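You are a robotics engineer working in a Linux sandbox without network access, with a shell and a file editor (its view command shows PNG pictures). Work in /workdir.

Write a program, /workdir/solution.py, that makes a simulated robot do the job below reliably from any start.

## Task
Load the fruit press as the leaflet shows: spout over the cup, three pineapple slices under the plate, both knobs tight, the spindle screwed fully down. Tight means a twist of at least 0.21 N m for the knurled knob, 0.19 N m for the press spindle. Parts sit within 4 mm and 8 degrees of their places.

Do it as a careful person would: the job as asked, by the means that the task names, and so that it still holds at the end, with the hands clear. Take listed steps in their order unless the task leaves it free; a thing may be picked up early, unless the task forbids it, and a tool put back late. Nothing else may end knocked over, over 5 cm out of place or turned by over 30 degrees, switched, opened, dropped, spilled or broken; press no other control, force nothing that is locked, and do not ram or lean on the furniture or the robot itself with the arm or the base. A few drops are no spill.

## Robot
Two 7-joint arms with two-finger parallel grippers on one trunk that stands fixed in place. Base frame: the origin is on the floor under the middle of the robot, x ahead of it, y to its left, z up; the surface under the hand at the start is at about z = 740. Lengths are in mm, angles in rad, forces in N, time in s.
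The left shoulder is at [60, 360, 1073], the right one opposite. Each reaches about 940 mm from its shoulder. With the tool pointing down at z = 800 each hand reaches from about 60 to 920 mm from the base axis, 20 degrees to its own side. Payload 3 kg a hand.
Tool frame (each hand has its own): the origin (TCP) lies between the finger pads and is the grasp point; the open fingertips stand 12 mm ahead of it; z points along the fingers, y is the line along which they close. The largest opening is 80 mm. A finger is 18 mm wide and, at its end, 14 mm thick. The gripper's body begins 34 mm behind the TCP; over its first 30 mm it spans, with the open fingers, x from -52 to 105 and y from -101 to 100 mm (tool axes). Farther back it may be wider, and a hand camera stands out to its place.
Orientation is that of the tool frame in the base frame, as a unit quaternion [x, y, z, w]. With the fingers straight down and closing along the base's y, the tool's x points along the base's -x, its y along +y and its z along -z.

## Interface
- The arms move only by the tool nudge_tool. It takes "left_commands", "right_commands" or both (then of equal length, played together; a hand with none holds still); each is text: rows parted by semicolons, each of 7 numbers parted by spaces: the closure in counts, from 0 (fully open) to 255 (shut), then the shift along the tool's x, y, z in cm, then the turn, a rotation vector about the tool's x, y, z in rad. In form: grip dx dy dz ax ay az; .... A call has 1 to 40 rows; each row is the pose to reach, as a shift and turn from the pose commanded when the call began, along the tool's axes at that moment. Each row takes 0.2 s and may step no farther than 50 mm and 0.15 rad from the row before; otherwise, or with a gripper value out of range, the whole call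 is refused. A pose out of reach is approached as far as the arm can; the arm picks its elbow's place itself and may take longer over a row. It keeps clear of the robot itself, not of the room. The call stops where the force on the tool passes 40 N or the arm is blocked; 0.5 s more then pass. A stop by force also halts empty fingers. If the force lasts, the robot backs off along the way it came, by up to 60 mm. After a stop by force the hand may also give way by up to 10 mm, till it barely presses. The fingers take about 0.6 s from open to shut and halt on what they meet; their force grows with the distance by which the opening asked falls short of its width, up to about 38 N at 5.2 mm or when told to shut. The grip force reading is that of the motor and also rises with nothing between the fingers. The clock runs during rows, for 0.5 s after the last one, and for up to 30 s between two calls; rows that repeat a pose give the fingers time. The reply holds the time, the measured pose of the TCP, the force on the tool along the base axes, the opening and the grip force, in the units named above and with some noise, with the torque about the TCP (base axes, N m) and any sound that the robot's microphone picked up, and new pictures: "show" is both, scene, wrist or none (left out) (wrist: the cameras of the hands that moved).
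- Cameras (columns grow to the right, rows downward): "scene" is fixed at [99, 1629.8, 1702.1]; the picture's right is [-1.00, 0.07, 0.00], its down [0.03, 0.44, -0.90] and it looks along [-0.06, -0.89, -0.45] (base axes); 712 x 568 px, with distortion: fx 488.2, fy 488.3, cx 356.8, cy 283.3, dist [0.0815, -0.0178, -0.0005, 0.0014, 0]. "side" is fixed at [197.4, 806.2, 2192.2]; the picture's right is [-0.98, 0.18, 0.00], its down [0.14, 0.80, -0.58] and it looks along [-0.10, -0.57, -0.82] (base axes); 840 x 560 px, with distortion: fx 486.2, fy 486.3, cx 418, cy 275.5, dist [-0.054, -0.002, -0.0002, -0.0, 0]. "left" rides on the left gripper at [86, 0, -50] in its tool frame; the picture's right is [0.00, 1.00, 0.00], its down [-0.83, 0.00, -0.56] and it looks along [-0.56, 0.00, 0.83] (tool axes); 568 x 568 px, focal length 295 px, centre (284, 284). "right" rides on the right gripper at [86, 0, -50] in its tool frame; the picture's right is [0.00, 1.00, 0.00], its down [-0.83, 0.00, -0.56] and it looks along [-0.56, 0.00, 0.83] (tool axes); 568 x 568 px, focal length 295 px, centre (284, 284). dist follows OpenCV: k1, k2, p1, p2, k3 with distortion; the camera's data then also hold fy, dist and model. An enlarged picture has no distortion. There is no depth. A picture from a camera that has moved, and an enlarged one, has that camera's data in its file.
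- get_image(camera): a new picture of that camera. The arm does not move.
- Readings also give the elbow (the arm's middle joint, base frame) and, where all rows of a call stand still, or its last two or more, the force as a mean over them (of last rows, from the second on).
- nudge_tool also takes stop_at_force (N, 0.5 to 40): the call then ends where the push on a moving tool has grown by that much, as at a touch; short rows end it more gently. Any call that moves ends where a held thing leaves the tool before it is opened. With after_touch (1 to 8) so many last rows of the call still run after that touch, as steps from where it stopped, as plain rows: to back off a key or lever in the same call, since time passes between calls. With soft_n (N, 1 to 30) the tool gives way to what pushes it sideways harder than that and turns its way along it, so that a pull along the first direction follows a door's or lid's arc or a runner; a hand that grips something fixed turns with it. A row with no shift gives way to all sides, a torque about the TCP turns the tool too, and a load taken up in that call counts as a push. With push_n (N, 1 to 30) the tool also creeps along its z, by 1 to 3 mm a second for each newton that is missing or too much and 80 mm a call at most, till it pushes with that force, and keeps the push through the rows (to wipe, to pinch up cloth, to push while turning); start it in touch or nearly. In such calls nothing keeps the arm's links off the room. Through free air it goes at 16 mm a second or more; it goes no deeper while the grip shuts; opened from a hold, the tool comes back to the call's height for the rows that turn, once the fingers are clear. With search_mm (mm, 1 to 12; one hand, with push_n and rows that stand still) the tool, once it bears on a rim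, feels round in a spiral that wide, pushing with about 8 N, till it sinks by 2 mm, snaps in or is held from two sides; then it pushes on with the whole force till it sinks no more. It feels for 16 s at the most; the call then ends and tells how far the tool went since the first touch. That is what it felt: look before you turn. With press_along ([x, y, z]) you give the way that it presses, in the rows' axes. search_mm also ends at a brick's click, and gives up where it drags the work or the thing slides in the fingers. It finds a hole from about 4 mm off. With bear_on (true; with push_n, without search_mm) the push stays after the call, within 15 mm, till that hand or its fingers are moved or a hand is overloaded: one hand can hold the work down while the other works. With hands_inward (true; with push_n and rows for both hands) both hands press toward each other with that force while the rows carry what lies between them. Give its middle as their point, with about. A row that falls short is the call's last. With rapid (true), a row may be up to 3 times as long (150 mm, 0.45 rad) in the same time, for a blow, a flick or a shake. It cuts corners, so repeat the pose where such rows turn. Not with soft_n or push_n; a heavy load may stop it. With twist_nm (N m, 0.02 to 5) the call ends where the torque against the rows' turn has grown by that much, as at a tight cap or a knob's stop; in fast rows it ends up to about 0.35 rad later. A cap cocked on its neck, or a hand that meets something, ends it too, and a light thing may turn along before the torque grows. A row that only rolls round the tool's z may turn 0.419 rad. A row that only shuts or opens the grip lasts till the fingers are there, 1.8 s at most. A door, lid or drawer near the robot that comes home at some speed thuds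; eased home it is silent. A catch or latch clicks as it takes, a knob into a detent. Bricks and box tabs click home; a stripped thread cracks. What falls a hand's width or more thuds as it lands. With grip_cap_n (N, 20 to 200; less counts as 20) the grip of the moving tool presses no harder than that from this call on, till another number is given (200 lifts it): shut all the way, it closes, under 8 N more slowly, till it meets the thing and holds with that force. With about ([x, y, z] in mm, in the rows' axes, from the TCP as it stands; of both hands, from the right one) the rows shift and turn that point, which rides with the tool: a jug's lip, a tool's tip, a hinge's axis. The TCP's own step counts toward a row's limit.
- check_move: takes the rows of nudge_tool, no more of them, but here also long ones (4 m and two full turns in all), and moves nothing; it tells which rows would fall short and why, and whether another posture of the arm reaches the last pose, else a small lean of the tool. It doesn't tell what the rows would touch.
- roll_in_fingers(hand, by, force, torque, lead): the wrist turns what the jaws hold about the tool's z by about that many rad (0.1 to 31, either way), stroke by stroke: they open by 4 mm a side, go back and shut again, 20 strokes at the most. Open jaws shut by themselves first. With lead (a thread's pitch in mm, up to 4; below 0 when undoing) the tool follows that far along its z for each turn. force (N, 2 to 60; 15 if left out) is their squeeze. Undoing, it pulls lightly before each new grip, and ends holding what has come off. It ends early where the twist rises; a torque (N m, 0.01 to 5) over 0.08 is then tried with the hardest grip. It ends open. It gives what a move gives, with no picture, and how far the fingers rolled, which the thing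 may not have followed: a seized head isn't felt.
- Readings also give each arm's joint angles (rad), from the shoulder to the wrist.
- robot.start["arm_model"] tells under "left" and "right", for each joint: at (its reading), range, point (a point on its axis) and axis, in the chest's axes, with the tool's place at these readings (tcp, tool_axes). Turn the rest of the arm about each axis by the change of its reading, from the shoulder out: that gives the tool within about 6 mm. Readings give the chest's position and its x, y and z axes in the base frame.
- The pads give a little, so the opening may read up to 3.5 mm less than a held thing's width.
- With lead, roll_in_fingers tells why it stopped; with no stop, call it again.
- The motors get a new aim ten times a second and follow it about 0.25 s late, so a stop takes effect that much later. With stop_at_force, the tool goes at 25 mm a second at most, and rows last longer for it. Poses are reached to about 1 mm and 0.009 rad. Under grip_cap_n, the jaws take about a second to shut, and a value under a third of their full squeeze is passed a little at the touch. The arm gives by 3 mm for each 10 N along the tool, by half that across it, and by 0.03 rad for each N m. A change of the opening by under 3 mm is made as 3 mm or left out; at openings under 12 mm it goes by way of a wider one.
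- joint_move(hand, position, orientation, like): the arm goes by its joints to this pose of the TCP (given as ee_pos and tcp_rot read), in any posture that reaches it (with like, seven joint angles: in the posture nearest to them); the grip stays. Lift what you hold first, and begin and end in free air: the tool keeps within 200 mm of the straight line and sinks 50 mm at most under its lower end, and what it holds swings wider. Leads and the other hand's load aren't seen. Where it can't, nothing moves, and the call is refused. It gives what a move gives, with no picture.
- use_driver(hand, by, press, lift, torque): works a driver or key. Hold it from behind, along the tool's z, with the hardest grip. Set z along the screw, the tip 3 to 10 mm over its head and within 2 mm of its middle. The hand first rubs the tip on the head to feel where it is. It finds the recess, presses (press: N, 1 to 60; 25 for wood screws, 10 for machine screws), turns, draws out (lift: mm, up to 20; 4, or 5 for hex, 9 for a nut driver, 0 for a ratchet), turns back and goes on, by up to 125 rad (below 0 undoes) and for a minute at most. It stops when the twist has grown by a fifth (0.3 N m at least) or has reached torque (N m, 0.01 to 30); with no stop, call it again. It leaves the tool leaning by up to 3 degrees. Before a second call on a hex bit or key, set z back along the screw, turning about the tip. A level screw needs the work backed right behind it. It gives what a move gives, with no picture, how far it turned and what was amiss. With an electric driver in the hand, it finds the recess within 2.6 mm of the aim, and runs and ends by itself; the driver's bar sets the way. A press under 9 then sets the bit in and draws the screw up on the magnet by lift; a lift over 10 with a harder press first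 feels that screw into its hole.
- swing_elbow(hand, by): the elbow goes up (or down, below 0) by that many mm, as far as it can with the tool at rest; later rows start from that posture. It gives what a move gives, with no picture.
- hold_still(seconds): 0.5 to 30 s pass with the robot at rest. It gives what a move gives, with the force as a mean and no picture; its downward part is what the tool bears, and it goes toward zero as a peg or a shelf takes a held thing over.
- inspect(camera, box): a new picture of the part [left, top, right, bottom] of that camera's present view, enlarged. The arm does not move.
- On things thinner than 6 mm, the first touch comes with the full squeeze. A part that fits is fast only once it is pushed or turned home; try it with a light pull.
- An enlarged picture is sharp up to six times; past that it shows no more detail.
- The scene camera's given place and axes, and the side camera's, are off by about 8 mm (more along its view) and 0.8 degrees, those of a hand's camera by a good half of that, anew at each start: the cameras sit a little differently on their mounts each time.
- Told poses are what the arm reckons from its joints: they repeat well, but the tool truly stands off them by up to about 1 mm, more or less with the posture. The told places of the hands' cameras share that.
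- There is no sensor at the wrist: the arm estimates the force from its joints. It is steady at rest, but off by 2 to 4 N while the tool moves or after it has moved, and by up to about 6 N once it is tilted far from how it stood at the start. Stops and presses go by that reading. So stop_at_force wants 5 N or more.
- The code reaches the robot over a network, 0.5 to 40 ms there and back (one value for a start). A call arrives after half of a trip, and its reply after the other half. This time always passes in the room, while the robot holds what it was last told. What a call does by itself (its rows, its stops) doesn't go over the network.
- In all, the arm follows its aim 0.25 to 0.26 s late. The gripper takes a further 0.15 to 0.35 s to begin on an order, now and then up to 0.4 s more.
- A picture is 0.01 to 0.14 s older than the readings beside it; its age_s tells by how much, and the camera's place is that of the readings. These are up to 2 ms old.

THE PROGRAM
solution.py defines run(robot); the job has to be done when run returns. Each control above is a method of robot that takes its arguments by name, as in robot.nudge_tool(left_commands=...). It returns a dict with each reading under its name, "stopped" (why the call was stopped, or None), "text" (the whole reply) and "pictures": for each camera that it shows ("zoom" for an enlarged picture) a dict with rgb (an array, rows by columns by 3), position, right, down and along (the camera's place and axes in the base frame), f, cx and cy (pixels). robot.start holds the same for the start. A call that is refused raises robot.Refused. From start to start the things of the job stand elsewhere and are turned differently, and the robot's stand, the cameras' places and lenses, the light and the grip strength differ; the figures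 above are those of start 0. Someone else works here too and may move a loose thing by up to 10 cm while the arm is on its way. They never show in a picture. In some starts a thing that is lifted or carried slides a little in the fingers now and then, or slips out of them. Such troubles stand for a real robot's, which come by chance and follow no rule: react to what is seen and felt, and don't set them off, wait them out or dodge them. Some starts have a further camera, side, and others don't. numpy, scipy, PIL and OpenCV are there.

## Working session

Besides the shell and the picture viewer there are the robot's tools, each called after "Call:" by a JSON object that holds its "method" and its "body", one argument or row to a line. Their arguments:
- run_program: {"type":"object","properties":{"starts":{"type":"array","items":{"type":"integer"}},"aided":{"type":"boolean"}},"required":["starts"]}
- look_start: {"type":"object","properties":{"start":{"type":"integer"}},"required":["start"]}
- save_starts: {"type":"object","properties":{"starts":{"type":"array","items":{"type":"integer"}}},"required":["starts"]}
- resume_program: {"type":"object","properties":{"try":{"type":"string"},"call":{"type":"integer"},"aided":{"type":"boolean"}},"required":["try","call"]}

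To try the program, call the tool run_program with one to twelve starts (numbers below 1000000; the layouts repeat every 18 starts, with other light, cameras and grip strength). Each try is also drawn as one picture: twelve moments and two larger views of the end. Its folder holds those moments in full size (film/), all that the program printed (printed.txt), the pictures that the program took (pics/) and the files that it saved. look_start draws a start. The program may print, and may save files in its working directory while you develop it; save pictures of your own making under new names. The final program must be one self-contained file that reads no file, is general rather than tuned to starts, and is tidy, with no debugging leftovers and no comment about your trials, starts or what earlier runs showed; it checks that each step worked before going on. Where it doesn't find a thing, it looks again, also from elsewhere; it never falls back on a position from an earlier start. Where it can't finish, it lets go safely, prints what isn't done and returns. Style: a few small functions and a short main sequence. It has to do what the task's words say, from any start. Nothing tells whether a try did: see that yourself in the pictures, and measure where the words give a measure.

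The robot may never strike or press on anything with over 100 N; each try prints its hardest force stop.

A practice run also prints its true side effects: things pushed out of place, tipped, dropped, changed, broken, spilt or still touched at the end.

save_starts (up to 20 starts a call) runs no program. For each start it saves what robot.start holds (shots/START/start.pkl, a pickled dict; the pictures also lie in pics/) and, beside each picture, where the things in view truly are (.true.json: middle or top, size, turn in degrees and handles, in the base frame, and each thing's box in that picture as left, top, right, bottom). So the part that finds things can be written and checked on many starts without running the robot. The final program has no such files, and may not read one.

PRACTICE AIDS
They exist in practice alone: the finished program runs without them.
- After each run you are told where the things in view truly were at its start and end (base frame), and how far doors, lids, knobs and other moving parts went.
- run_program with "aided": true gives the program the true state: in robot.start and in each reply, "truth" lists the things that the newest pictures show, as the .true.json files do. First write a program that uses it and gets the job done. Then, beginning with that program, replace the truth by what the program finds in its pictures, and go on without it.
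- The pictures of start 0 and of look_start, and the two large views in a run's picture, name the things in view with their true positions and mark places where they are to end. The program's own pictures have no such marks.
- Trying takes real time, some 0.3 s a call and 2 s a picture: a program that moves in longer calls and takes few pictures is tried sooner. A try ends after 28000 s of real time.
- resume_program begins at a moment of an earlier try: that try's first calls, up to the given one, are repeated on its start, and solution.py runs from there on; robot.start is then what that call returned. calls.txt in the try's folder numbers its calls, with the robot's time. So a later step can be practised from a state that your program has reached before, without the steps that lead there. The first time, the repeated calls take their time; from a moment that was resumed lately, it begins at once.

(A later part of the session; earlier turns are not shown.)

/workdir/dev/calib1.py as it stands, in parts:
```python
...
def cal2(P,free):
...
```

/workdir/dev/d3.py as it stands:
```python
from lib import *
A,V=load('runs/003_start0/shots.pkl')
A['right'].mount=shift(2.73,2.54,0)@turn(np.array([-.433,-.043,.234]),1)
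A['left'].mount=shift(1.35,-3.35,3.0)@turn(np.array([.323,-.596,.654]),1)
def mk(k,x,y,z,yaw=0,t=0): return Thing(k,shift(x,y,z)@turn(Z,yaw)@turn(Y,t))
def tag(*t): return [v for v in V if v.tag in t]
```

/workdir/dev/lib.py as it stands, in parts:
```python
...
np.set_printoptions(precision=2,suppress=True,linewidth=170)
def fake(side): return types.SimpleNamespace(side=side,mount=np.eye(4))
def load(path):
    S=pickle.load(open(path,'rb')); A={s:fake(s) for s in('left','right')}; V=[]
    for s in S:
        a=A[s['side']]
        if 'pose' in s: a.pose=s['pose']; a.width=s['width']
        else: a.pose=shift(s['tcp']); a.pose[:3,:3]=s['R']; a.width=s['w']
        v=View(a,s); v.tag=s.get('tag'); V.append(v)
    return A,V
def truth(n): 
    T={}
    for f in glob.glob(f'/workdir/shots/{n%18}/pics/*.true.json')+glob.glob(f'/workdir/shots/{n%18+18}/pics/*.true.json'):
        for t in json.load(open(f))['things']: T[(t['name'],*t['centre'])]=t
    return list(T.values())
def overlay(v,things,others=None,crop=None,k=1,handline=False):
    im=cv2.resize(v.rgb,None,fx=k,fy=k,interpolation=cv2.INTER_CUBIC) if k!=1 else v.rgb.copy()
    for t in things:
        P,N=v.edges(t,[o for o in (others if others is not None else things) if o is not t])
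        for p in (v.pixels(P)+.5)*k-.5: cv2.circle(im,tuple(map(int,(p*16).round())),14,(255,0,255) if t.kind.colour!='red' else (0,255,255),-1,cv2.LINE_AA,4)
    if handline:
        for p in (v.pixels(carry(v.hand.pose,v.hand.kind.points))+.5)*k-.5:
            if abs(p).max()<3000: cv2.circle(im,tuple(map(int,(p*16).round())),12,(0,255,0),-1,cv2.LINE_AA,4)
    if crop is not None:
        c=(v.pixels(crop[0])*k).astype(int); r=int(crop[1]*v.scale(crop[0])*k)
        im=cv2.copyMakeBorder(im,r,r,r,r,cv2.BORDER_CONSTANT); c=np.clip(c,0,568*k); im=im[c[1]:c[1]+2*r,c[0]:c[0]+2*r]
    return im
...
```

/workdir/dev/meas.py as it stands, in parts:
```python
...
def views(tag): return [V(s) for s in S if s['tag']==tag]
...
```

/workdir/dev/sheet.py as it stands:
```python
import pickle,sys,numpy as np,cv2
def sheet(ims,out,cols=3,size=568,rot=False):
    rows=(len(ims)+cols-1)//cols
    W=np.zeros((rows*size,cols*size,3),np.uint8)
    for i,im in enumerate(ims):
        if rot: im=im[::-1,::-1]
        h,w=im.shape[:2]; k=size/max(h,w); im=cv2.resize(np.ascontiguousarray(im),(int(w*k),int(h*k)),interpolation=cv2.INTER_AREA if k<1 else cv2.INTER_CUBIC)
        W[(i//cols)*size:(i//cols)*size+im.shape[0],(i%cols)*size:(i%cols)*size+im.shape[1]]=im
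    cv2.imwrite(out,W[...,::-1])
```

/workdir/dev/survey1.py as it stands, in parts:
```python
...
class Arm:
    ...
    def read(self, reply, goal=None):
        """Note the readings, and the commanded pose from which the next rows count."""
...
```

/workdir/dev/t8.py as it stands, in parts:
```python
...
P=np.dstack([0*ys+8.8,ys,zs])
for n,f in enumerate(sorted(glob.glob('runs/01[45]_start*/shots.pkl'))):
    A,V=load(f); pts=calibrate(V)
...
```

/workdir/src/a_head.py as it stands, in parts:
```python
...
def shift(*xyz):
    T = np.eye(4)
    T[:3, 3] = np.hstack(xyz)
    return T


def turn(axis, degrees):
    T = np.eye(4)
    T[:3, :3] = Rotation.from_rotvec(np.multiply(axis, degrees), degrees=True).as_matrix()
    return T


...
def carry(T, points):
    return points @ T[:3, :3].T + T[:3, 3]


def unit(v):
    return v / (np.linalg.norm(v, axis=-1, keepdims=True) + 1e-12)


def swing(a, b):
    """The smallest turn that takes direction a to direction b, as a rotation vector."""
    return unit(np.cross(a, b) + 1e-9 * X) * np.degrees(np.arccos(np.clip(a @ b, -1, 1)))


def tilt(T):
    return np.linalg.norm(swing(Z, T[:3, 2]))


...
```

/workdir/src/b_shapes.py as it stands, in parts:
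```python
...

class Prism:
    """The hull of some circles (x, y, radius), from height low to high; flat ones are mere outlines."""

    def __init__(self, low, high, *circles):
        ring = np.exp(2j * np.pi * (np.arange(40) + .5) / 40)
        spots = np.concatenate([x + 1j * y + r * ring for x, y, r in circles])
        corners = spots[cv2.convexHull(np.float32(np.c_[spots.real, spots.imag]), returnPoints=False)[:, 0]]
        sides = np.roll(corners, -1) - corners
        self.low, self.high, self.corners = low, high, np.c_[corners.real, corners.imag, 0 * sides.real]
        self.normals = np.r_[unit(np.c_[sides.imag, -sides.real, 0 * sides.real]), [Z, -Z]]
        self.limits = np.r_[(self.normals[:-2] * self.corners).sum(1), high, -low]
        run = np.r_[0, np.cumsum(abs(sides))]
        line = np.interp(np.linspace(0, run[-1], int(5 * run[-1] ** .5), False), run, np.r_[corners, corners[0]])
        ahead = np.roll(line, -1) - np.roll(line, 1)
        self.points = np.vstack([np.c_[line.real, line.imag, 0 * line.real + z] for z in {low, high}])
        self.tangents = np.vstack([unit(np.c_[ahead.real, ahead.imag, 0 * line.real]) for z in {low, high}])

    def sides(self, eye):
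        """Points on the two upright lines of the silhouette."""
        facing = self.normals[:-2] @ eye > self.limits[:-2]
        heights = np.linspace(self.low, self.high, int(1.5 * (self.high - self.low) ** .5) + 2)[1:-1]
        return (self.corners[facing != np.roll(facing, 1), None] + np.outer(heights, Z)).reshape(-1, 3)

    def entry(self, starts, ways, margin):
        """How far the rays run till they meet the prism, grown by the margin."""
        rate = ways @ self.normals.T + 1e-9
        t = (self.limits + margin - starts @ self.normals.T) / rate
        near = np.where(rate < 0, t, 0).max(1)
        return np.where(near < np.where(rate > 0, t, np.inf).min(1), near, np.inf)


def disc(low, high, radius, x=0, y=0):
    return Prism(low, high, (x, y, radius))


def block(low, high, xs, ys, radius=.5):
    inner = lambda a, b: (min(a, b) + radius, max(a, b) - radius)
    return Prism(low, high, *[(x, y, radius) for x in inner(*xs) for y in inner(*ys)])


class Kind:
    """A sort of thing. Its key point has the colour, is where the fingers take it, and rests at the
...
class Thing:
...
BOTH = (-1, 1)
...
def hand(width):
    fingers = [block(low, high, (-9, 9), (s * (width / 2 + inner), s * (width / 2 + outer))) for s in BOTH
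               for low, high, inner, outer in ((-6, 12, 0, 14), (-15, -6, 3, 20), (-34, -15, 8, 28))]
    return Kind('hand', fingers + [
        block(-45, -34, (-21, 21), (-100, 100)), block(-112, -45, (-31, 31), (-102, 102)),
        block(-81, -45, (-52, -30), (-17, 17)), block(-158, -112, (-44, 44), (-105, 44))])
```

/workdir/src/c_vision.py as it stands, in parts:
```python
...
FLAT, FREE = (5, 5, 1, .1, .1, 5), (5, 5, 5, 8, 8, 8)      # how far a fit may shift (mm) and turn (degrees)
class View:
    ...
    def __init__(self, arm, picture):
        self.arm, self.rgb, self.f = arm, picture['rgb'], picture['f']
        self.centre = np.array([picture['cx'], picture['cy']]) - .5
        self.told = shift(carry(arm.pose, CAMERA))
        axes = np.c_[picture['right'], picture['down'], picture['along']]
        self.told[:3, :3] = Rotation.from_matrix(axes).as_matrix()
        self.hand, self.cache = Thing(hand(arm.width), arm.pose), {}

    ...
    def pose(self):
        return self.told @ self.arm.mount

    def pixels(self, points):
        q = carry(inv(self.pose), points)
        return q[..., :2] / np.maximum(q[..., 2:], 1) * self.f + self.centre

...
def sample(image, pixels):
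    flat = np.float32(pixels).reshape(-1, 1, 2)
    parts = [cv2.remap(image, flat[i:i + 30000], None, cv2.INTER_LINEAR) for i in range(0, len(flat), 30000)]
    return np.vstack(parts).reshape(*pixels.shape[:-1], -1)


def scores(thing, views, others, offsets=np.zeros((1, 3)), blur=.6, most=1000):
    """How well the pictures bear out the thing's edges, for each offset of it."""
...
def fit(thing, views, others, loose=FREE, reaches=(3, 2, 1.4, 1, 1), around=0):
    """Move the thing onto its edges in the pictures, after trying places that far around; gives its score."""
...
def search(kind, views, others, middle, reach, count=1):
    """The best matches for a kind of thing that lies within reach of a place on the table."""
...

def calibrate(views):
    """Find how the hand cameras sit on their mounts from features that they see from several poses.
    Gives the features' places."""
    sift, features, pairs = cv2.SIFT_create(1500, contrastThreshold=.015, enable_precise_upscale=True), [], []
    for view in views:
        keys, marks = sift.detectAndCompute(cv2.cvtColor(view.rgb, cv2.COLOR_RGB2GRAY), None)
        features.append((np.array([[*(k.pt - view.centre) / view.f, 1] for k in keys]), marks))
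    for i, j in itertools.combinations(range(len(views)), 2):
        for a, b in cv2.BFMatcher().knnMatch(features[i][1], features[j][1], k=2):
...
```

```bash
cd /workdir && python3 - <<'E'
s=open('src/c_vision.py').read()
i=s.index('def calibrate(views):')
s=s[:i]+'''def matches(views):
    """Features that two of the pictures share: the pictures' numbers and the rays in the camera's axes."""
    sift, features, pairs = cv2.SIFT_create(1500, contrastThreshold=.015, enable_precise_upscale=True), [], []
    for view in views:
        keys, marks = sift.detectAndCompute(cv2.cvtColor(view.rgb, cv2.COLOR_RGB2GRAY), None)
        features.append((np.array([[*(k.pt - view.centre) / view.f, 1] for k in keys]), marks))
    for i, j in itertools.combinations(range(len(views)), 2):
        for a, b in cv2.BFMatcher().knnMatch(features[i][1], features[j][1], k=2):
            rays = features[i][0][a.queryIdx], features[j][0][a.trainIdx]
            if a.distance < .72 * b.distance and np.linalg.norm(rays[0] - rays[1]) > .06:
                pairs.append((i, j, *rays))
    return map(np.array, zip(*pairs))


def pad_corner(views, side):
    """The outer corner of an open finger's black pad: a view, the corner's place, and its pixel there."""
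    image = cv2.GaussianBlur(np.float32(np.median([v.rgb for v in views], 0)) ** .75, (0, 0), .7)
    view, steps = views[0], np.arange(-3.5, 3.5, .1)
    known = seen = np.array([8.8, 49.2 * side, 9.6])
    for across, along in [(side * Y, -Z), (Z, -side * Y)] * 2:
        spots = carry(view.hand.pose, seen + steps[:, None, None] * across + np.arange(2, 7)[:, None] * along)
        rise = np.gradient(sample(image, view.pixels(spots)).mean((1, 2))).clip(0)
        seen = seen + across * np.average(steps, weights=rise ** 4 + 1e-12)
    return view, carry(view.hand.pose, known), view.pixels(carry(view.hand.pose, seen))


def calibrate(views):
    """Find how the hand cameras sit on their mounts, from the fingers and from features that they see
    from several poses. Gives the features' places."""
    i, j, first, second = matches(views)
    arms, corners = list(dict.fromkeys(view.arm for view in views)), []

    def rays(x):
        for arm, m in zip(arms, x.reshape(-1, 6)):
            arm.mount = shift(m[:3] * 3) @ turn(m[3:], .4)
        T = np.array([view.pose for view in views])
        a, b = np.einsum('nij,nj->ni', T[i, :3, :3], first), np.einsum('nij,nj->ni', T[j, :3, :3], second)
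        return T[i, :3, 3], T[j, :3, 3] - T[i, :3, 3], a, b

    def misses(x):
        _, base, a, b = rays(x)
        na, nb = np.cross(base, a), np.cross(base, b)
        pads = [np.tile(view.pixels(place) - pixel, 100) for view, place, pixel in corners]
        return np.hstack([views[0].f * (na * b).sum(1) / np.sqrt((na * na + nb * nb).sum(1)), *pads, .3 * x])

    x = np.zeros(6 * len(arms))
    for scale in (3, 1, 1, .4):
        x = least_squares(misses, x, loss='cauchy', f_scale=scale).x
        start, base, a, b = rays(x)
        if scale <= 1:
            corners = [pad_corner([v for v in views if v.arm is arm], side) for arm in arms for side in BOTH]
    across = np.cross(a, b)
    places = start + a * ((np.cross(base, b) * across).sum(1) / (across * across).sum(1))[:, None]
    return places[(abs(misses(x)[:len(i)]) < 1) & (np.linalg.norm(across, axis=1) > .15)]
'''
open('src/c_vision.py','w').write(s)
s=open('dev/lib.py').read()
s=s.replace("def fake(side): return types.SimpleNamespace(side=side,mount=np.eye(4))","class fake:\n    def __init__(s,side): s.side=side; s.mount=np.eye(4)")
open('dev/lib.py','w').write(s)
E
cd dev && cat > t10.py <<'E'
from lib import *
for n,f in enumerate(sorted(glob.glob('runs/01[45]_start*/shots.pkl'))):
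    st=int(f.split('start')[1].split('/')[0])
    A,V=load(f); old=pickle.load(open(f.replace('shots','cal'),'rb'))[0]
    pts=calibrate(V); new={s:a.mount for s,a in A.items()}
    pickle.dump((new,pts),open(f.replace('shots','cal2'),'wb'))
    tr=[t for t in truth(st) if 'frame' in t['name']][0]
    T=shift(*tr['centre'][:2],740)@turn(Z,tr['yaw'])@shift(0,30,0)
    out=[]
    for M in (old,new):
        for s,a in A.items():
            a.mount=M[s]; th=Thing(FRAME,T); fit(th,[v for v in V if v.arm is a],[],FLAT*np.array([1,1,5,1,1,1])); out.append('%s %.2f'%((th.pose-T)[:3,3].round(1),th.score))
    z=pts[(abs(pts[:,2]-740)<3)&(pts[:,0]>300),2]
    print(st,len(pts),' | '.join(out),np.median(z).round(1))
E
python3 t10.py
```

```text
1 928 [-0.3  0.4  0.2] 0.57 | [ 0.1 -0.4 -0.7] 0.53 | [-0.  -0.  -0.1] 0.58 | [ 0.1 -0.5 -0.4] 0.61 740.0
14 718 [0.5 0.2 0.5] 0.59 | [0.7 0.7 0.2] 0.60 | [0.6 0.4 0.4] 0.58 | [0.6 0.7 0.4] 0.61 739.8
2 1231 [1.  0.1 0.6] 0.58 | [0.8 0.  0.4] 0.61 | [ 1.   0.5 -0.1] 0.58 | [ 0.7  0.1 -0.3] 0.61 740.4
5 971 [ 0.8 -0.7  0.2] 0.58 | [0.7 0.3 0.7] 0.60 | [ 0.8 -0.1  0.2] 0.58 | [0.7 0.3 0.4] 0.60 740.3
0 1074 [0.6 0.2 0.1] 0.56 | [ 0.4 -0.   0.1] 0.59 | [0.8 0.1 0.3] 0.55 | [0.1 0.1 0.1] 0.59 740.6
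12 1041 [ 0.1 -0.1 -0.5] 0.54 | [-0.4 -0.2 -1. ] 0.53 | [ 0.2  0.  -0.6] 0.61 | [ 0.1  0.2 -0.4] 0.58 741.9
13 1238 [-0.3  0.1 -0.5] 0.61 | [-0.5 -0.  -0.4] 0.61 | [-0.4  0.2 -0.4] 0.61 | [-0.4 -0.  -0.5] 0.61 741.4
16 903 [ 0.1 -0.2  0.2] 0.58 | [ 0.2 -0.5  0.4] 0.60 | [-0.1 -0.1 -0.8] 0.58 | [ 0.4 -0.6 -0.3] 0.60 739.4
3 1232 [-0.4  0.2 -1.1] 0.58 | [-0.5  0.3 -0.6] 0.58 | [-0.3  0.1 -0.8] 0.58 | [-0.5  0.2 -0.5] 0.58 740.6
4 1218 [ 0.5 -0.2  0. ] 0.60 | [ 0.2 -0.7  0.1] 0.61 | [ 0.3 -0.3 -0.5] 0.60 | [ 0.4 -0.6 -0.7] 0.61 739.8
6 994 [ 0.4  0.4 -0.3] 0.57 | [ 0.1  0.2 -0. ] 0.56 | [ 0.4  0.1 -0.3] 0.57 | [ 0.1  0.2 -0.5] 0.57 740.9
7 878 [0.  0.1 0.1] 0.56 | [ 0.4  0.2 -0.5] 0.59 | [-0.1  0.  -0.2] 0.56 | [ 0.3  0.2 -0.4] 0.58 740.5
8 941 [ 0.3  0.5 -1.1] 0.60 | [ 0.6  0.9 -1.1] 0.56 | [ 0.2  0.5 -0.9] 0.60 | [ 0.6  0.9 -0.7] 0.55 740.6
9 1583 [ 0.6 -0.9 -0.9] 0.57 | [ 0.6 -0.3 -0.7] 0.61 | [ 0.4 -0.9 -0.9] 0.58 | [ 0.5 -0.3 -0.5] 0.61 741.2
```

```bash
cd /workdir/dev && sed -i 's/for p in (v.pixels(P)+.5)\*k-.5: cv2.circle(im,tuple(map(int,(p\*16).round())),14,/for p in (v.pixels(P)+.5)*k-.5: cv2.circle(im,tuple(map(int,(p*16).round())),dot,/; s/crop=None,k=1,handline=False/crop=None,k=1,handline=False,dot=14/' lib.py && cat > t4.py <<'E'
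from d3 import *
ims=[]
for kind,tg,xy in((KNOB,'knob',(597,-399)),(KNOB,'knob2',(815,-441)),(SPINDLE,'spindle',(631,-241)),(PLATE,'plate',(555,-463))):
    vs=tag(tg); bo=mk(BOARD,703,-350,740,-97); t=time.time()
    c=search(kind,vs+tag('cal')[:7],[bo],np.array([*xy,740.]),50); th=c[0]
    print(tg,'%.1fs'%(time.time()-t),[round(x.score,2) for x in c],fit(th,vs,[]),th.pose[:3,3],th.key,th.pose[:3,2],tilt(th.pose))
    ims+=[overlay(v,[th],k=2,crop=(carry(th.pose,th.kind.middle),th.kind.size*1.1),dot=30) for v in vs]
sheet(ims,'pics/o.png',cols=4,size=490,rot=True)
E
python3 t4.py
```

```text
knob 2.3s [np.float64(0.76)] 0.7182205277995819 [ 596.64 -398.    749.67] [ 596.99 -398.41  762.66] [ 0.03 -0.03  1.  ] 2.3474678496991856
knob2 1.7s [np.float64(0.65)] 0.6872896688975934 [ 809.57 -436.83  747.4 ] [ 817.21 -443.45  755.57] [ 0.59 -0.51  0.63] 51.03754480096035
spindle 3.0s [np.float64(0.44)] 0.46739544263792554 [ 625.36 -201.65  749.2 ] [ 636.19 -274.44  777.94] [ 0.14 -0.92  0.36] 68.6650373535766
plate 3.3s [np.float64(0.61)] 0.686259821620428 [ 556.69 -462.53  745.61] [ 553.32 -463.    767.34] [-0.15 -0.02  0.99] 8.896794140529156
```

View /workdir/pics/o.png

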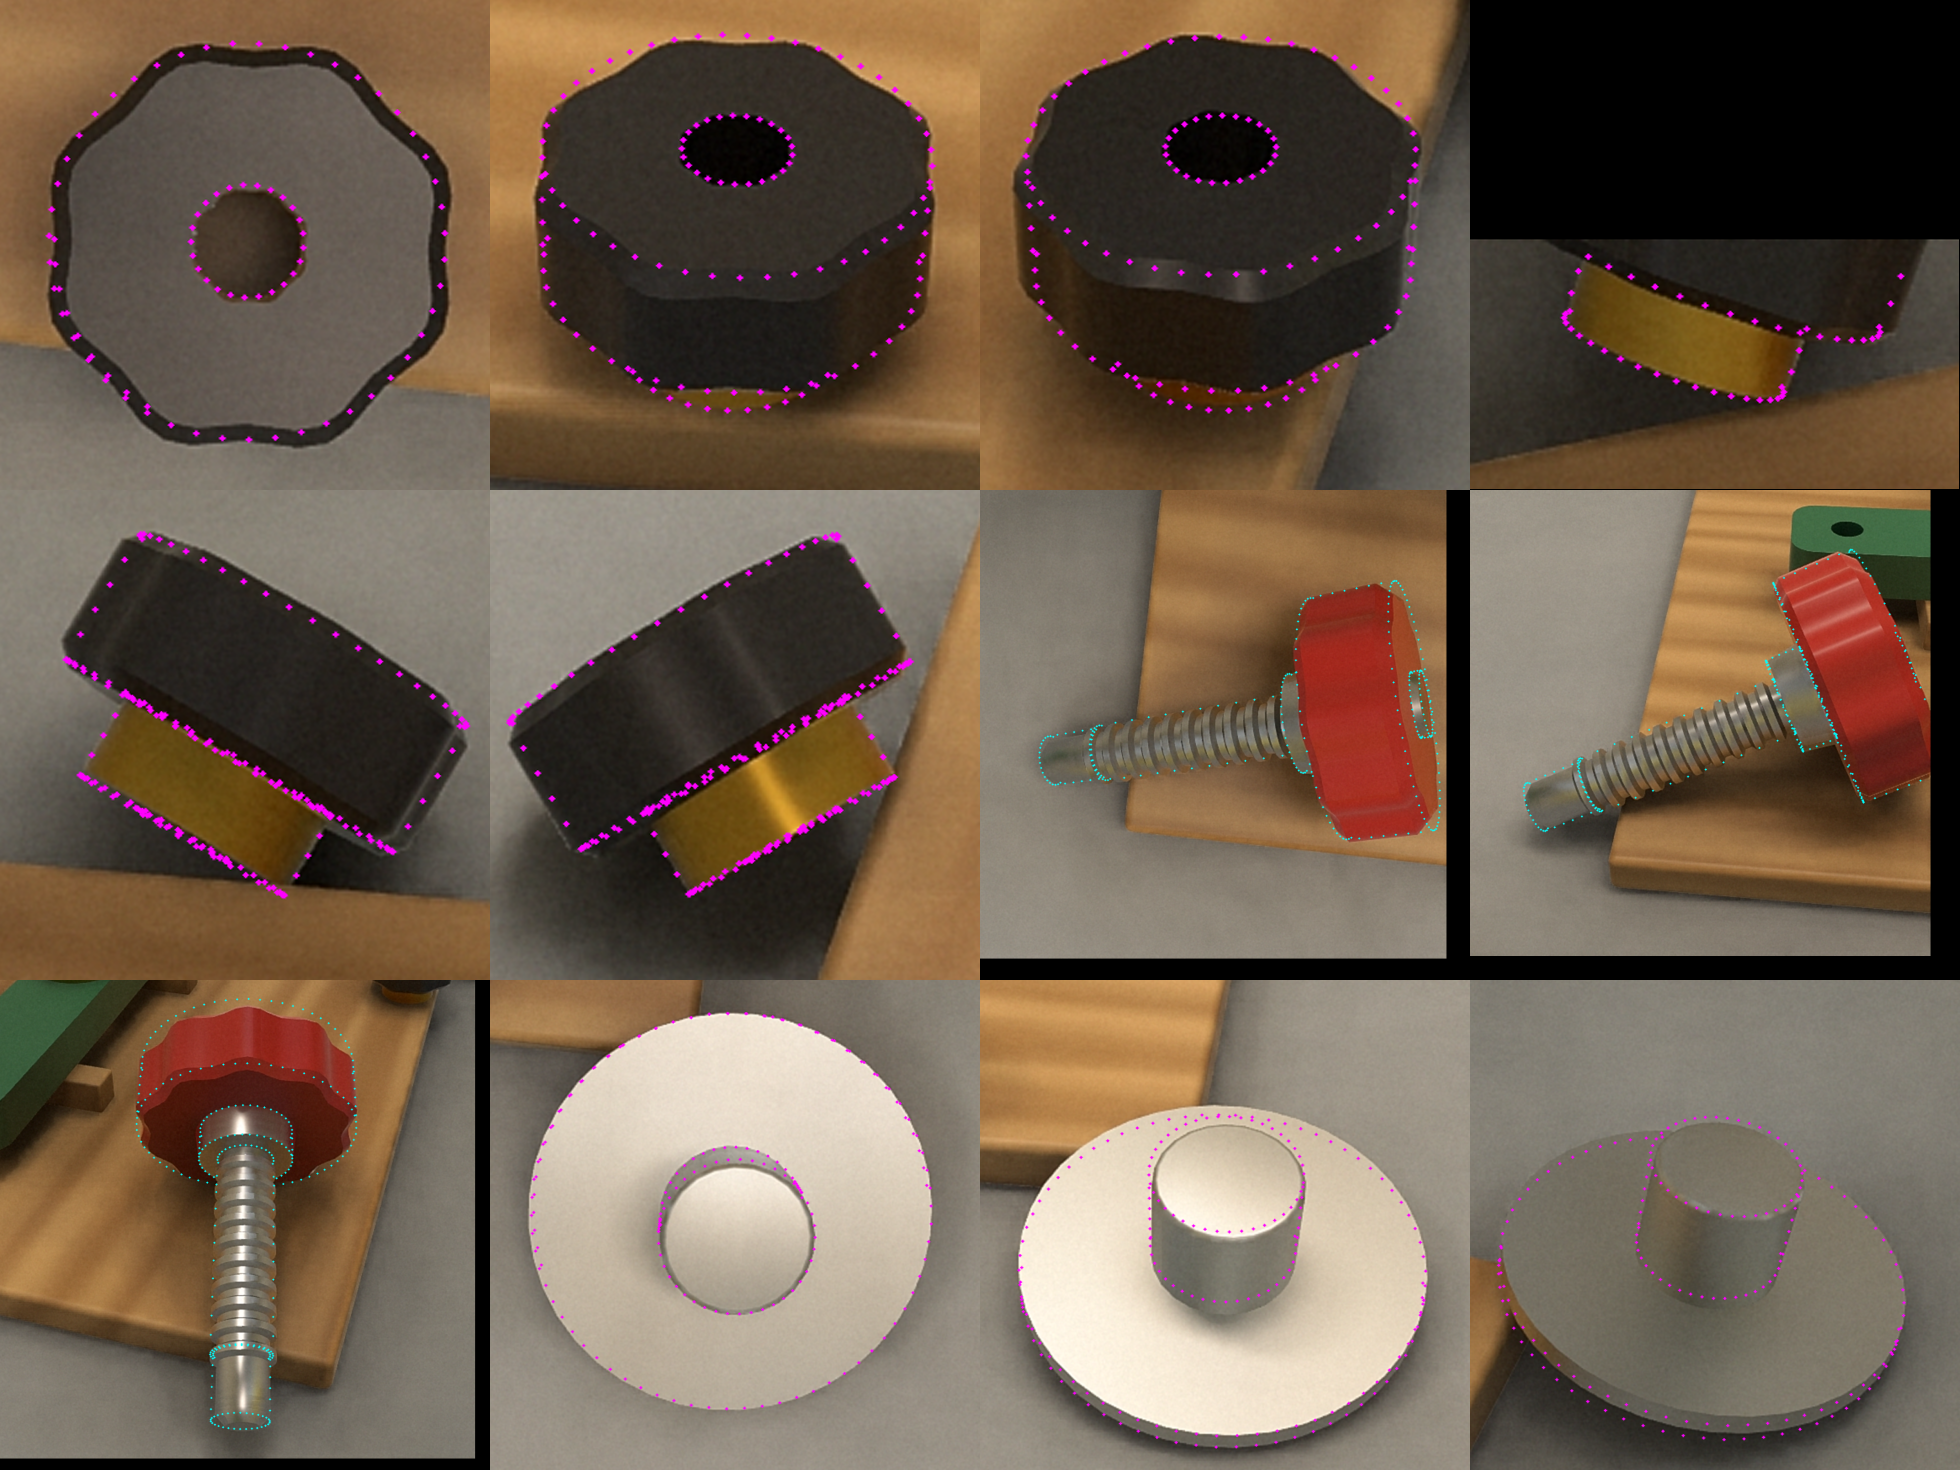

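```bash
cd /workdir && python3 - <<'E'
s=open('src/b_shapes.py').read()
i=s.index('class Prism:'); j=s.index('def block(')
s=s[:i]+'''class Prism:
    """The hull of some circles (x, y, radius), from height low to high; flat ones are mere outlines."""

    def __init__(self, low, high, *circles, bore=0):
        ring = np.exp(2j * np.pi * (np.arange(40) + .5) / 40)
        spots = np.concatenate([x + 1j * y + r * ring for x, y, r in circles])
        corners = spots[cv2.convexHull(np.float32(np.c_[spots.real, spots.imag]), returnPoints=False)[:, 0]]
        sides = np.roll(corners, -1) - corners
        self.low, self.high, self.bore, self.corners = low, high, bore, np.c_[corners.real, corners.imag, 0 * sides.real]
        self.normals = np.r_[unit(np.c_[sides.imag, -sides.real, 0 * sides.real]), [Z, -Z]]
        self.limits = np.r_[(self.normals[:-2] * self.corners).sum(1), high, -low]
        run = np.r_[0, np.cumsum(abs(sides))]
        line = np.interp(np.linspace(0, run[-1], int(5 * run[-1] ** .5), False), run, np.r_[corners, corners[0]])
        ahead = np.roll(line, -1) - np.roll(line, 1)
        if bore:
            line, ahead = np.r_[line, bore * line / abs(line)], np.r_[ahead, ahead]
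        self.points = np.vstack([np.c_[line.real, line.imag, 0 * line.real + z] for z in {low, high}])
        self.tangents = np.vstack([unit(np.c_[ahead.real, ahead.imag, 0 * line.real]) for z in {low, high}])

    def sides(self, eye):
        """Points on the two upright lines of the silhouette."""
        facing = self.normals[:-2] @ eye > self.limits[:-2]
        heights = np.linspace(self.low, self.high, int(1.5 * (self.high - self.low) ** .5) + 2)[1:-1]
        return (self.corners[facing != np.roll(facing, 1), None] + np.outer(heights, Z)).reshape(-1, 3)

    def entry(self, starts, ways, margin):
        """How far the rays run till they meet the prism, grown by the margin."""
        rate = ways @ self.normals.T + 1e-9
        t = (self.limits + margin - starts @ self.normals.T) / rate
        near, far = np.where(rate < 0, t, 0).max(1), np.where(rate > 0, t, np.inf).min(1)
        met = near < far
        if self.bore:
            met &= np.max([np.hypot(*(starts + d[:, None] * ways).T[:2]) for d in (near, far)], 0) > self.bore - margin
        return np.where(met, near, np.inf)


def disc(low, high, radius, x=0, y=0, bore=0):
    return Prism(low, high, (x, y, radius), bore=bore)


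'''+s[j:]
open('src/b_shapes.py','w').write(s)
E
cd dev && sed -i "/mount=shift/d" d3.py && cat >> d3.py <<'E'
M=pickle.load(open('runs/015_start0/cal2.pkl','rb'))[0]
for s in A: A[s].mount=M[s]
E
cat > tune.py <<'E'
from d3 import *
from scipy.optimize import minimize
def tune(make,p0,items,free=(1,1,1,1,1,0),others=[]):
    """items: list of (pose, views); each view gets its own small shift."""
    p=np.array(p0,float); k=make(*p); ths=[]
    for pose,vs in items:
        th=Thing(k,pose); fit(th,vs,others,FREE)
        ths+=[(Thing(k,th.pose),v,th.pose) for v in vs]
    for it,blur in enumerate((.7,.5,.4,.35,.3,.3)):
        k=make(*p)
        for th,v,pose in ths:
            th.kind=k; th.pose=pose; fit(th,[v],others,(.25,.25,.25,.05,.05,.05),(2,1.2,.8,.6))
        def f(q):
            k=make(*q); return sum(scores(Thing(k,th.pose),[v],others,blur=blur)[0] for th,v,_ in ths)/len(ths)
        for i in range(len(p)):
            ds=np.array([-2,-1,0,1,2])*blur*.6; vals=[f(p+d*np.eye(len(p))[i]) for d in ds]
            p[i]+=ds[np.argmax(vals)]
    print(make(*p).name,p.round(1),round(f(p),3),[ (t.pose-q)[:3,3].round(1).tolist() for t,_,q in ths][:3],ths[0][2][:3,3])
    return [overlay(v,[Thing(make(*p),th.pose)],k=2,crop=(carry(th.pose,k.middle),k.size*1.1),dot=26) for th,v,_ in ths]
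def P(x,y,z,ax=Z,yaw=0): return shift(x,y,z)@turn(swing(Z,unit(np.array(ax,float))),1)@turn(Z,yaw)
ims=[]
w=sys.argv[1]
if w=='a':
    ims+=tune(lambda a,b,c,d,e,f:Kind('cup',[disc(0,a,b),disc(a,c,d,bore=e)],key=(0,0,36)),[38,23.4,40,26,23.3,0],[(P(725,305,744),tag('cup'))])
    ims+=tune(lambda a,b,c:Kind('sleeve',[disc(0,a,b,bore=c)],key=(0,0,64)),[70,35,32],[(P(785,265,744),tag('sleeve'))])
    ims+=tune(lambda a,b,c,d,e,f,g,h,i:Kind('pan',[disc(0,a,b,bore=c),disc(0,i,c),disc(d,d,e),block(0,f,(-g,g),(-h,-49))],key=(0,-64,14)),[22,50,47,8,29,12,10.5,79,4],[(P(762,158,744,yaw=-90),tag('pan'))])
    ims+=tune(lambda a,b:Kind('slice',[disc(0,a,b)],key=(0,0,16)),[16,28],[(P(503,184,740),tag('slice'))])
else:
    ims+=tune(lambda a,b,c,d,e:Kind('knob',[disc(0,a,b),disc(a,c,d),disc(18,18,e),disc(0,0,e)],key=(0,0,13)),[7,9,17.5,14.6,4.1],[(P(597,-398,750),tag('knob')),(P(809.6,-436.8,747.4,(.59,-.51,.63)),tag('knob2')[1:])])
    ims+=tune(lambda a,b,c,d,e,f,g,h,i:Kind('spindle',[disc(0,a,b),disc(a,c,d),disc(c,e,f),disc(e,g,h),disc(88,90,i)],key=(0,0,79)),[14,6,62,6.8,70,11,86,26.4,7],[(P(625.4,-201.6,749.2,(.14,-.92,.36)),tag('spindle'))])
    ims+=tune(lambda a,b,c,d,e:Kind('plate',[disc(0,a,b),disc(c,d,e)],key=(0,0,22)),[3.6,31,6,22.5,11],[(P(556.7,-462.5,745.6,(-.17,-.02,.99)),tag('plate'))])
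    ims=ims[1:]
    ims+=tune(lambda a,b,c,d,e,f,g,h,i:Kind('bar',[Prism(0,a,(b-14,0,14),(c-84,14-c,c),(c-84,c-14,c)),disc(a,d,e),disc(d,d,f),*[disc(a,a,g,68*s) for s in BOTH]],key=(0,0,14)),[14,84,8,20,13.5,9,4.6,0,0],[(P(703,-350,760,yaw=-97),tag('bar'))])[:2]
sheet(ims,f'pics/o{w}.png',cols=4,size=490,rot=True)
E
python3 tune.py a & python3 tune.py b; wait
```

```text
cup [39.7 23.6 40.7 26.4 23.5 -3.1] 0.835 [[0.3, -0.1, 0.2], [0.1, 0.0, 0.1], [0.1, 0.2, -0.1]] [725.62 304.84 744.44]
sleeve [70.4 35.5 32.4] 0.651 [[-0.2, -0.2, 0.1], [0.1, 0.0, 0.2], [0.0, 0.2, -0.2]] [785.18 264.58 744.71]
pan [21.7 49.9 47.   7.8 29.1 12.5 10.7 77.1  3.7] 0.739 [[0.2, -0.2, 0.3], [0.2, -0.0, 0.4], [-0.2, 0.0, -0.0]] [762.72 157.57 744.96]
slice [15.7 28.5] 0.67 [[0.0, -0.1, 0.0], [0.1, -0.1, 0.1], [0.0, 0.1, -0.1]] [502.82 183.49 740.45]
knob [ 6.5  7.9 16.8 14.5  4.1] 0.583 [[-0.0, -0.0, -0.0], [0.0, 0.0, 0.0], [0.1, -0.1, 0.1]] [ 597.3  -398.54  749.94]
spindle [12.9  5.3 62.5  7.1 70.  10.9 86.9 25.8  6.8] 0.439 [[-0.0, 0.0, 0.0], [0.0, 0.1, 0.0], [-0.1, -0.0, -0.0]] [ 625.4  -201.87  748.89]
plate [ 4.3 30.9  4.6 21.5 11.1] 0.764 [[0.1, 0.1, 0.0], [-0.2, -0.1, -0.2], [-0.2, -0.1, 0.0]] [ 557.03 -462.42  746.45]
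bar [13.7 84.2  7.3 19.6 13.5  9.2  4.7 -3.1 -3.1] 0.839 [[0.0, 0.1, 0.0], [0.1, -0.1, 0.1], [0.0, -0.2, 0.1]] [ 703.4  -350.68  760.15]
```

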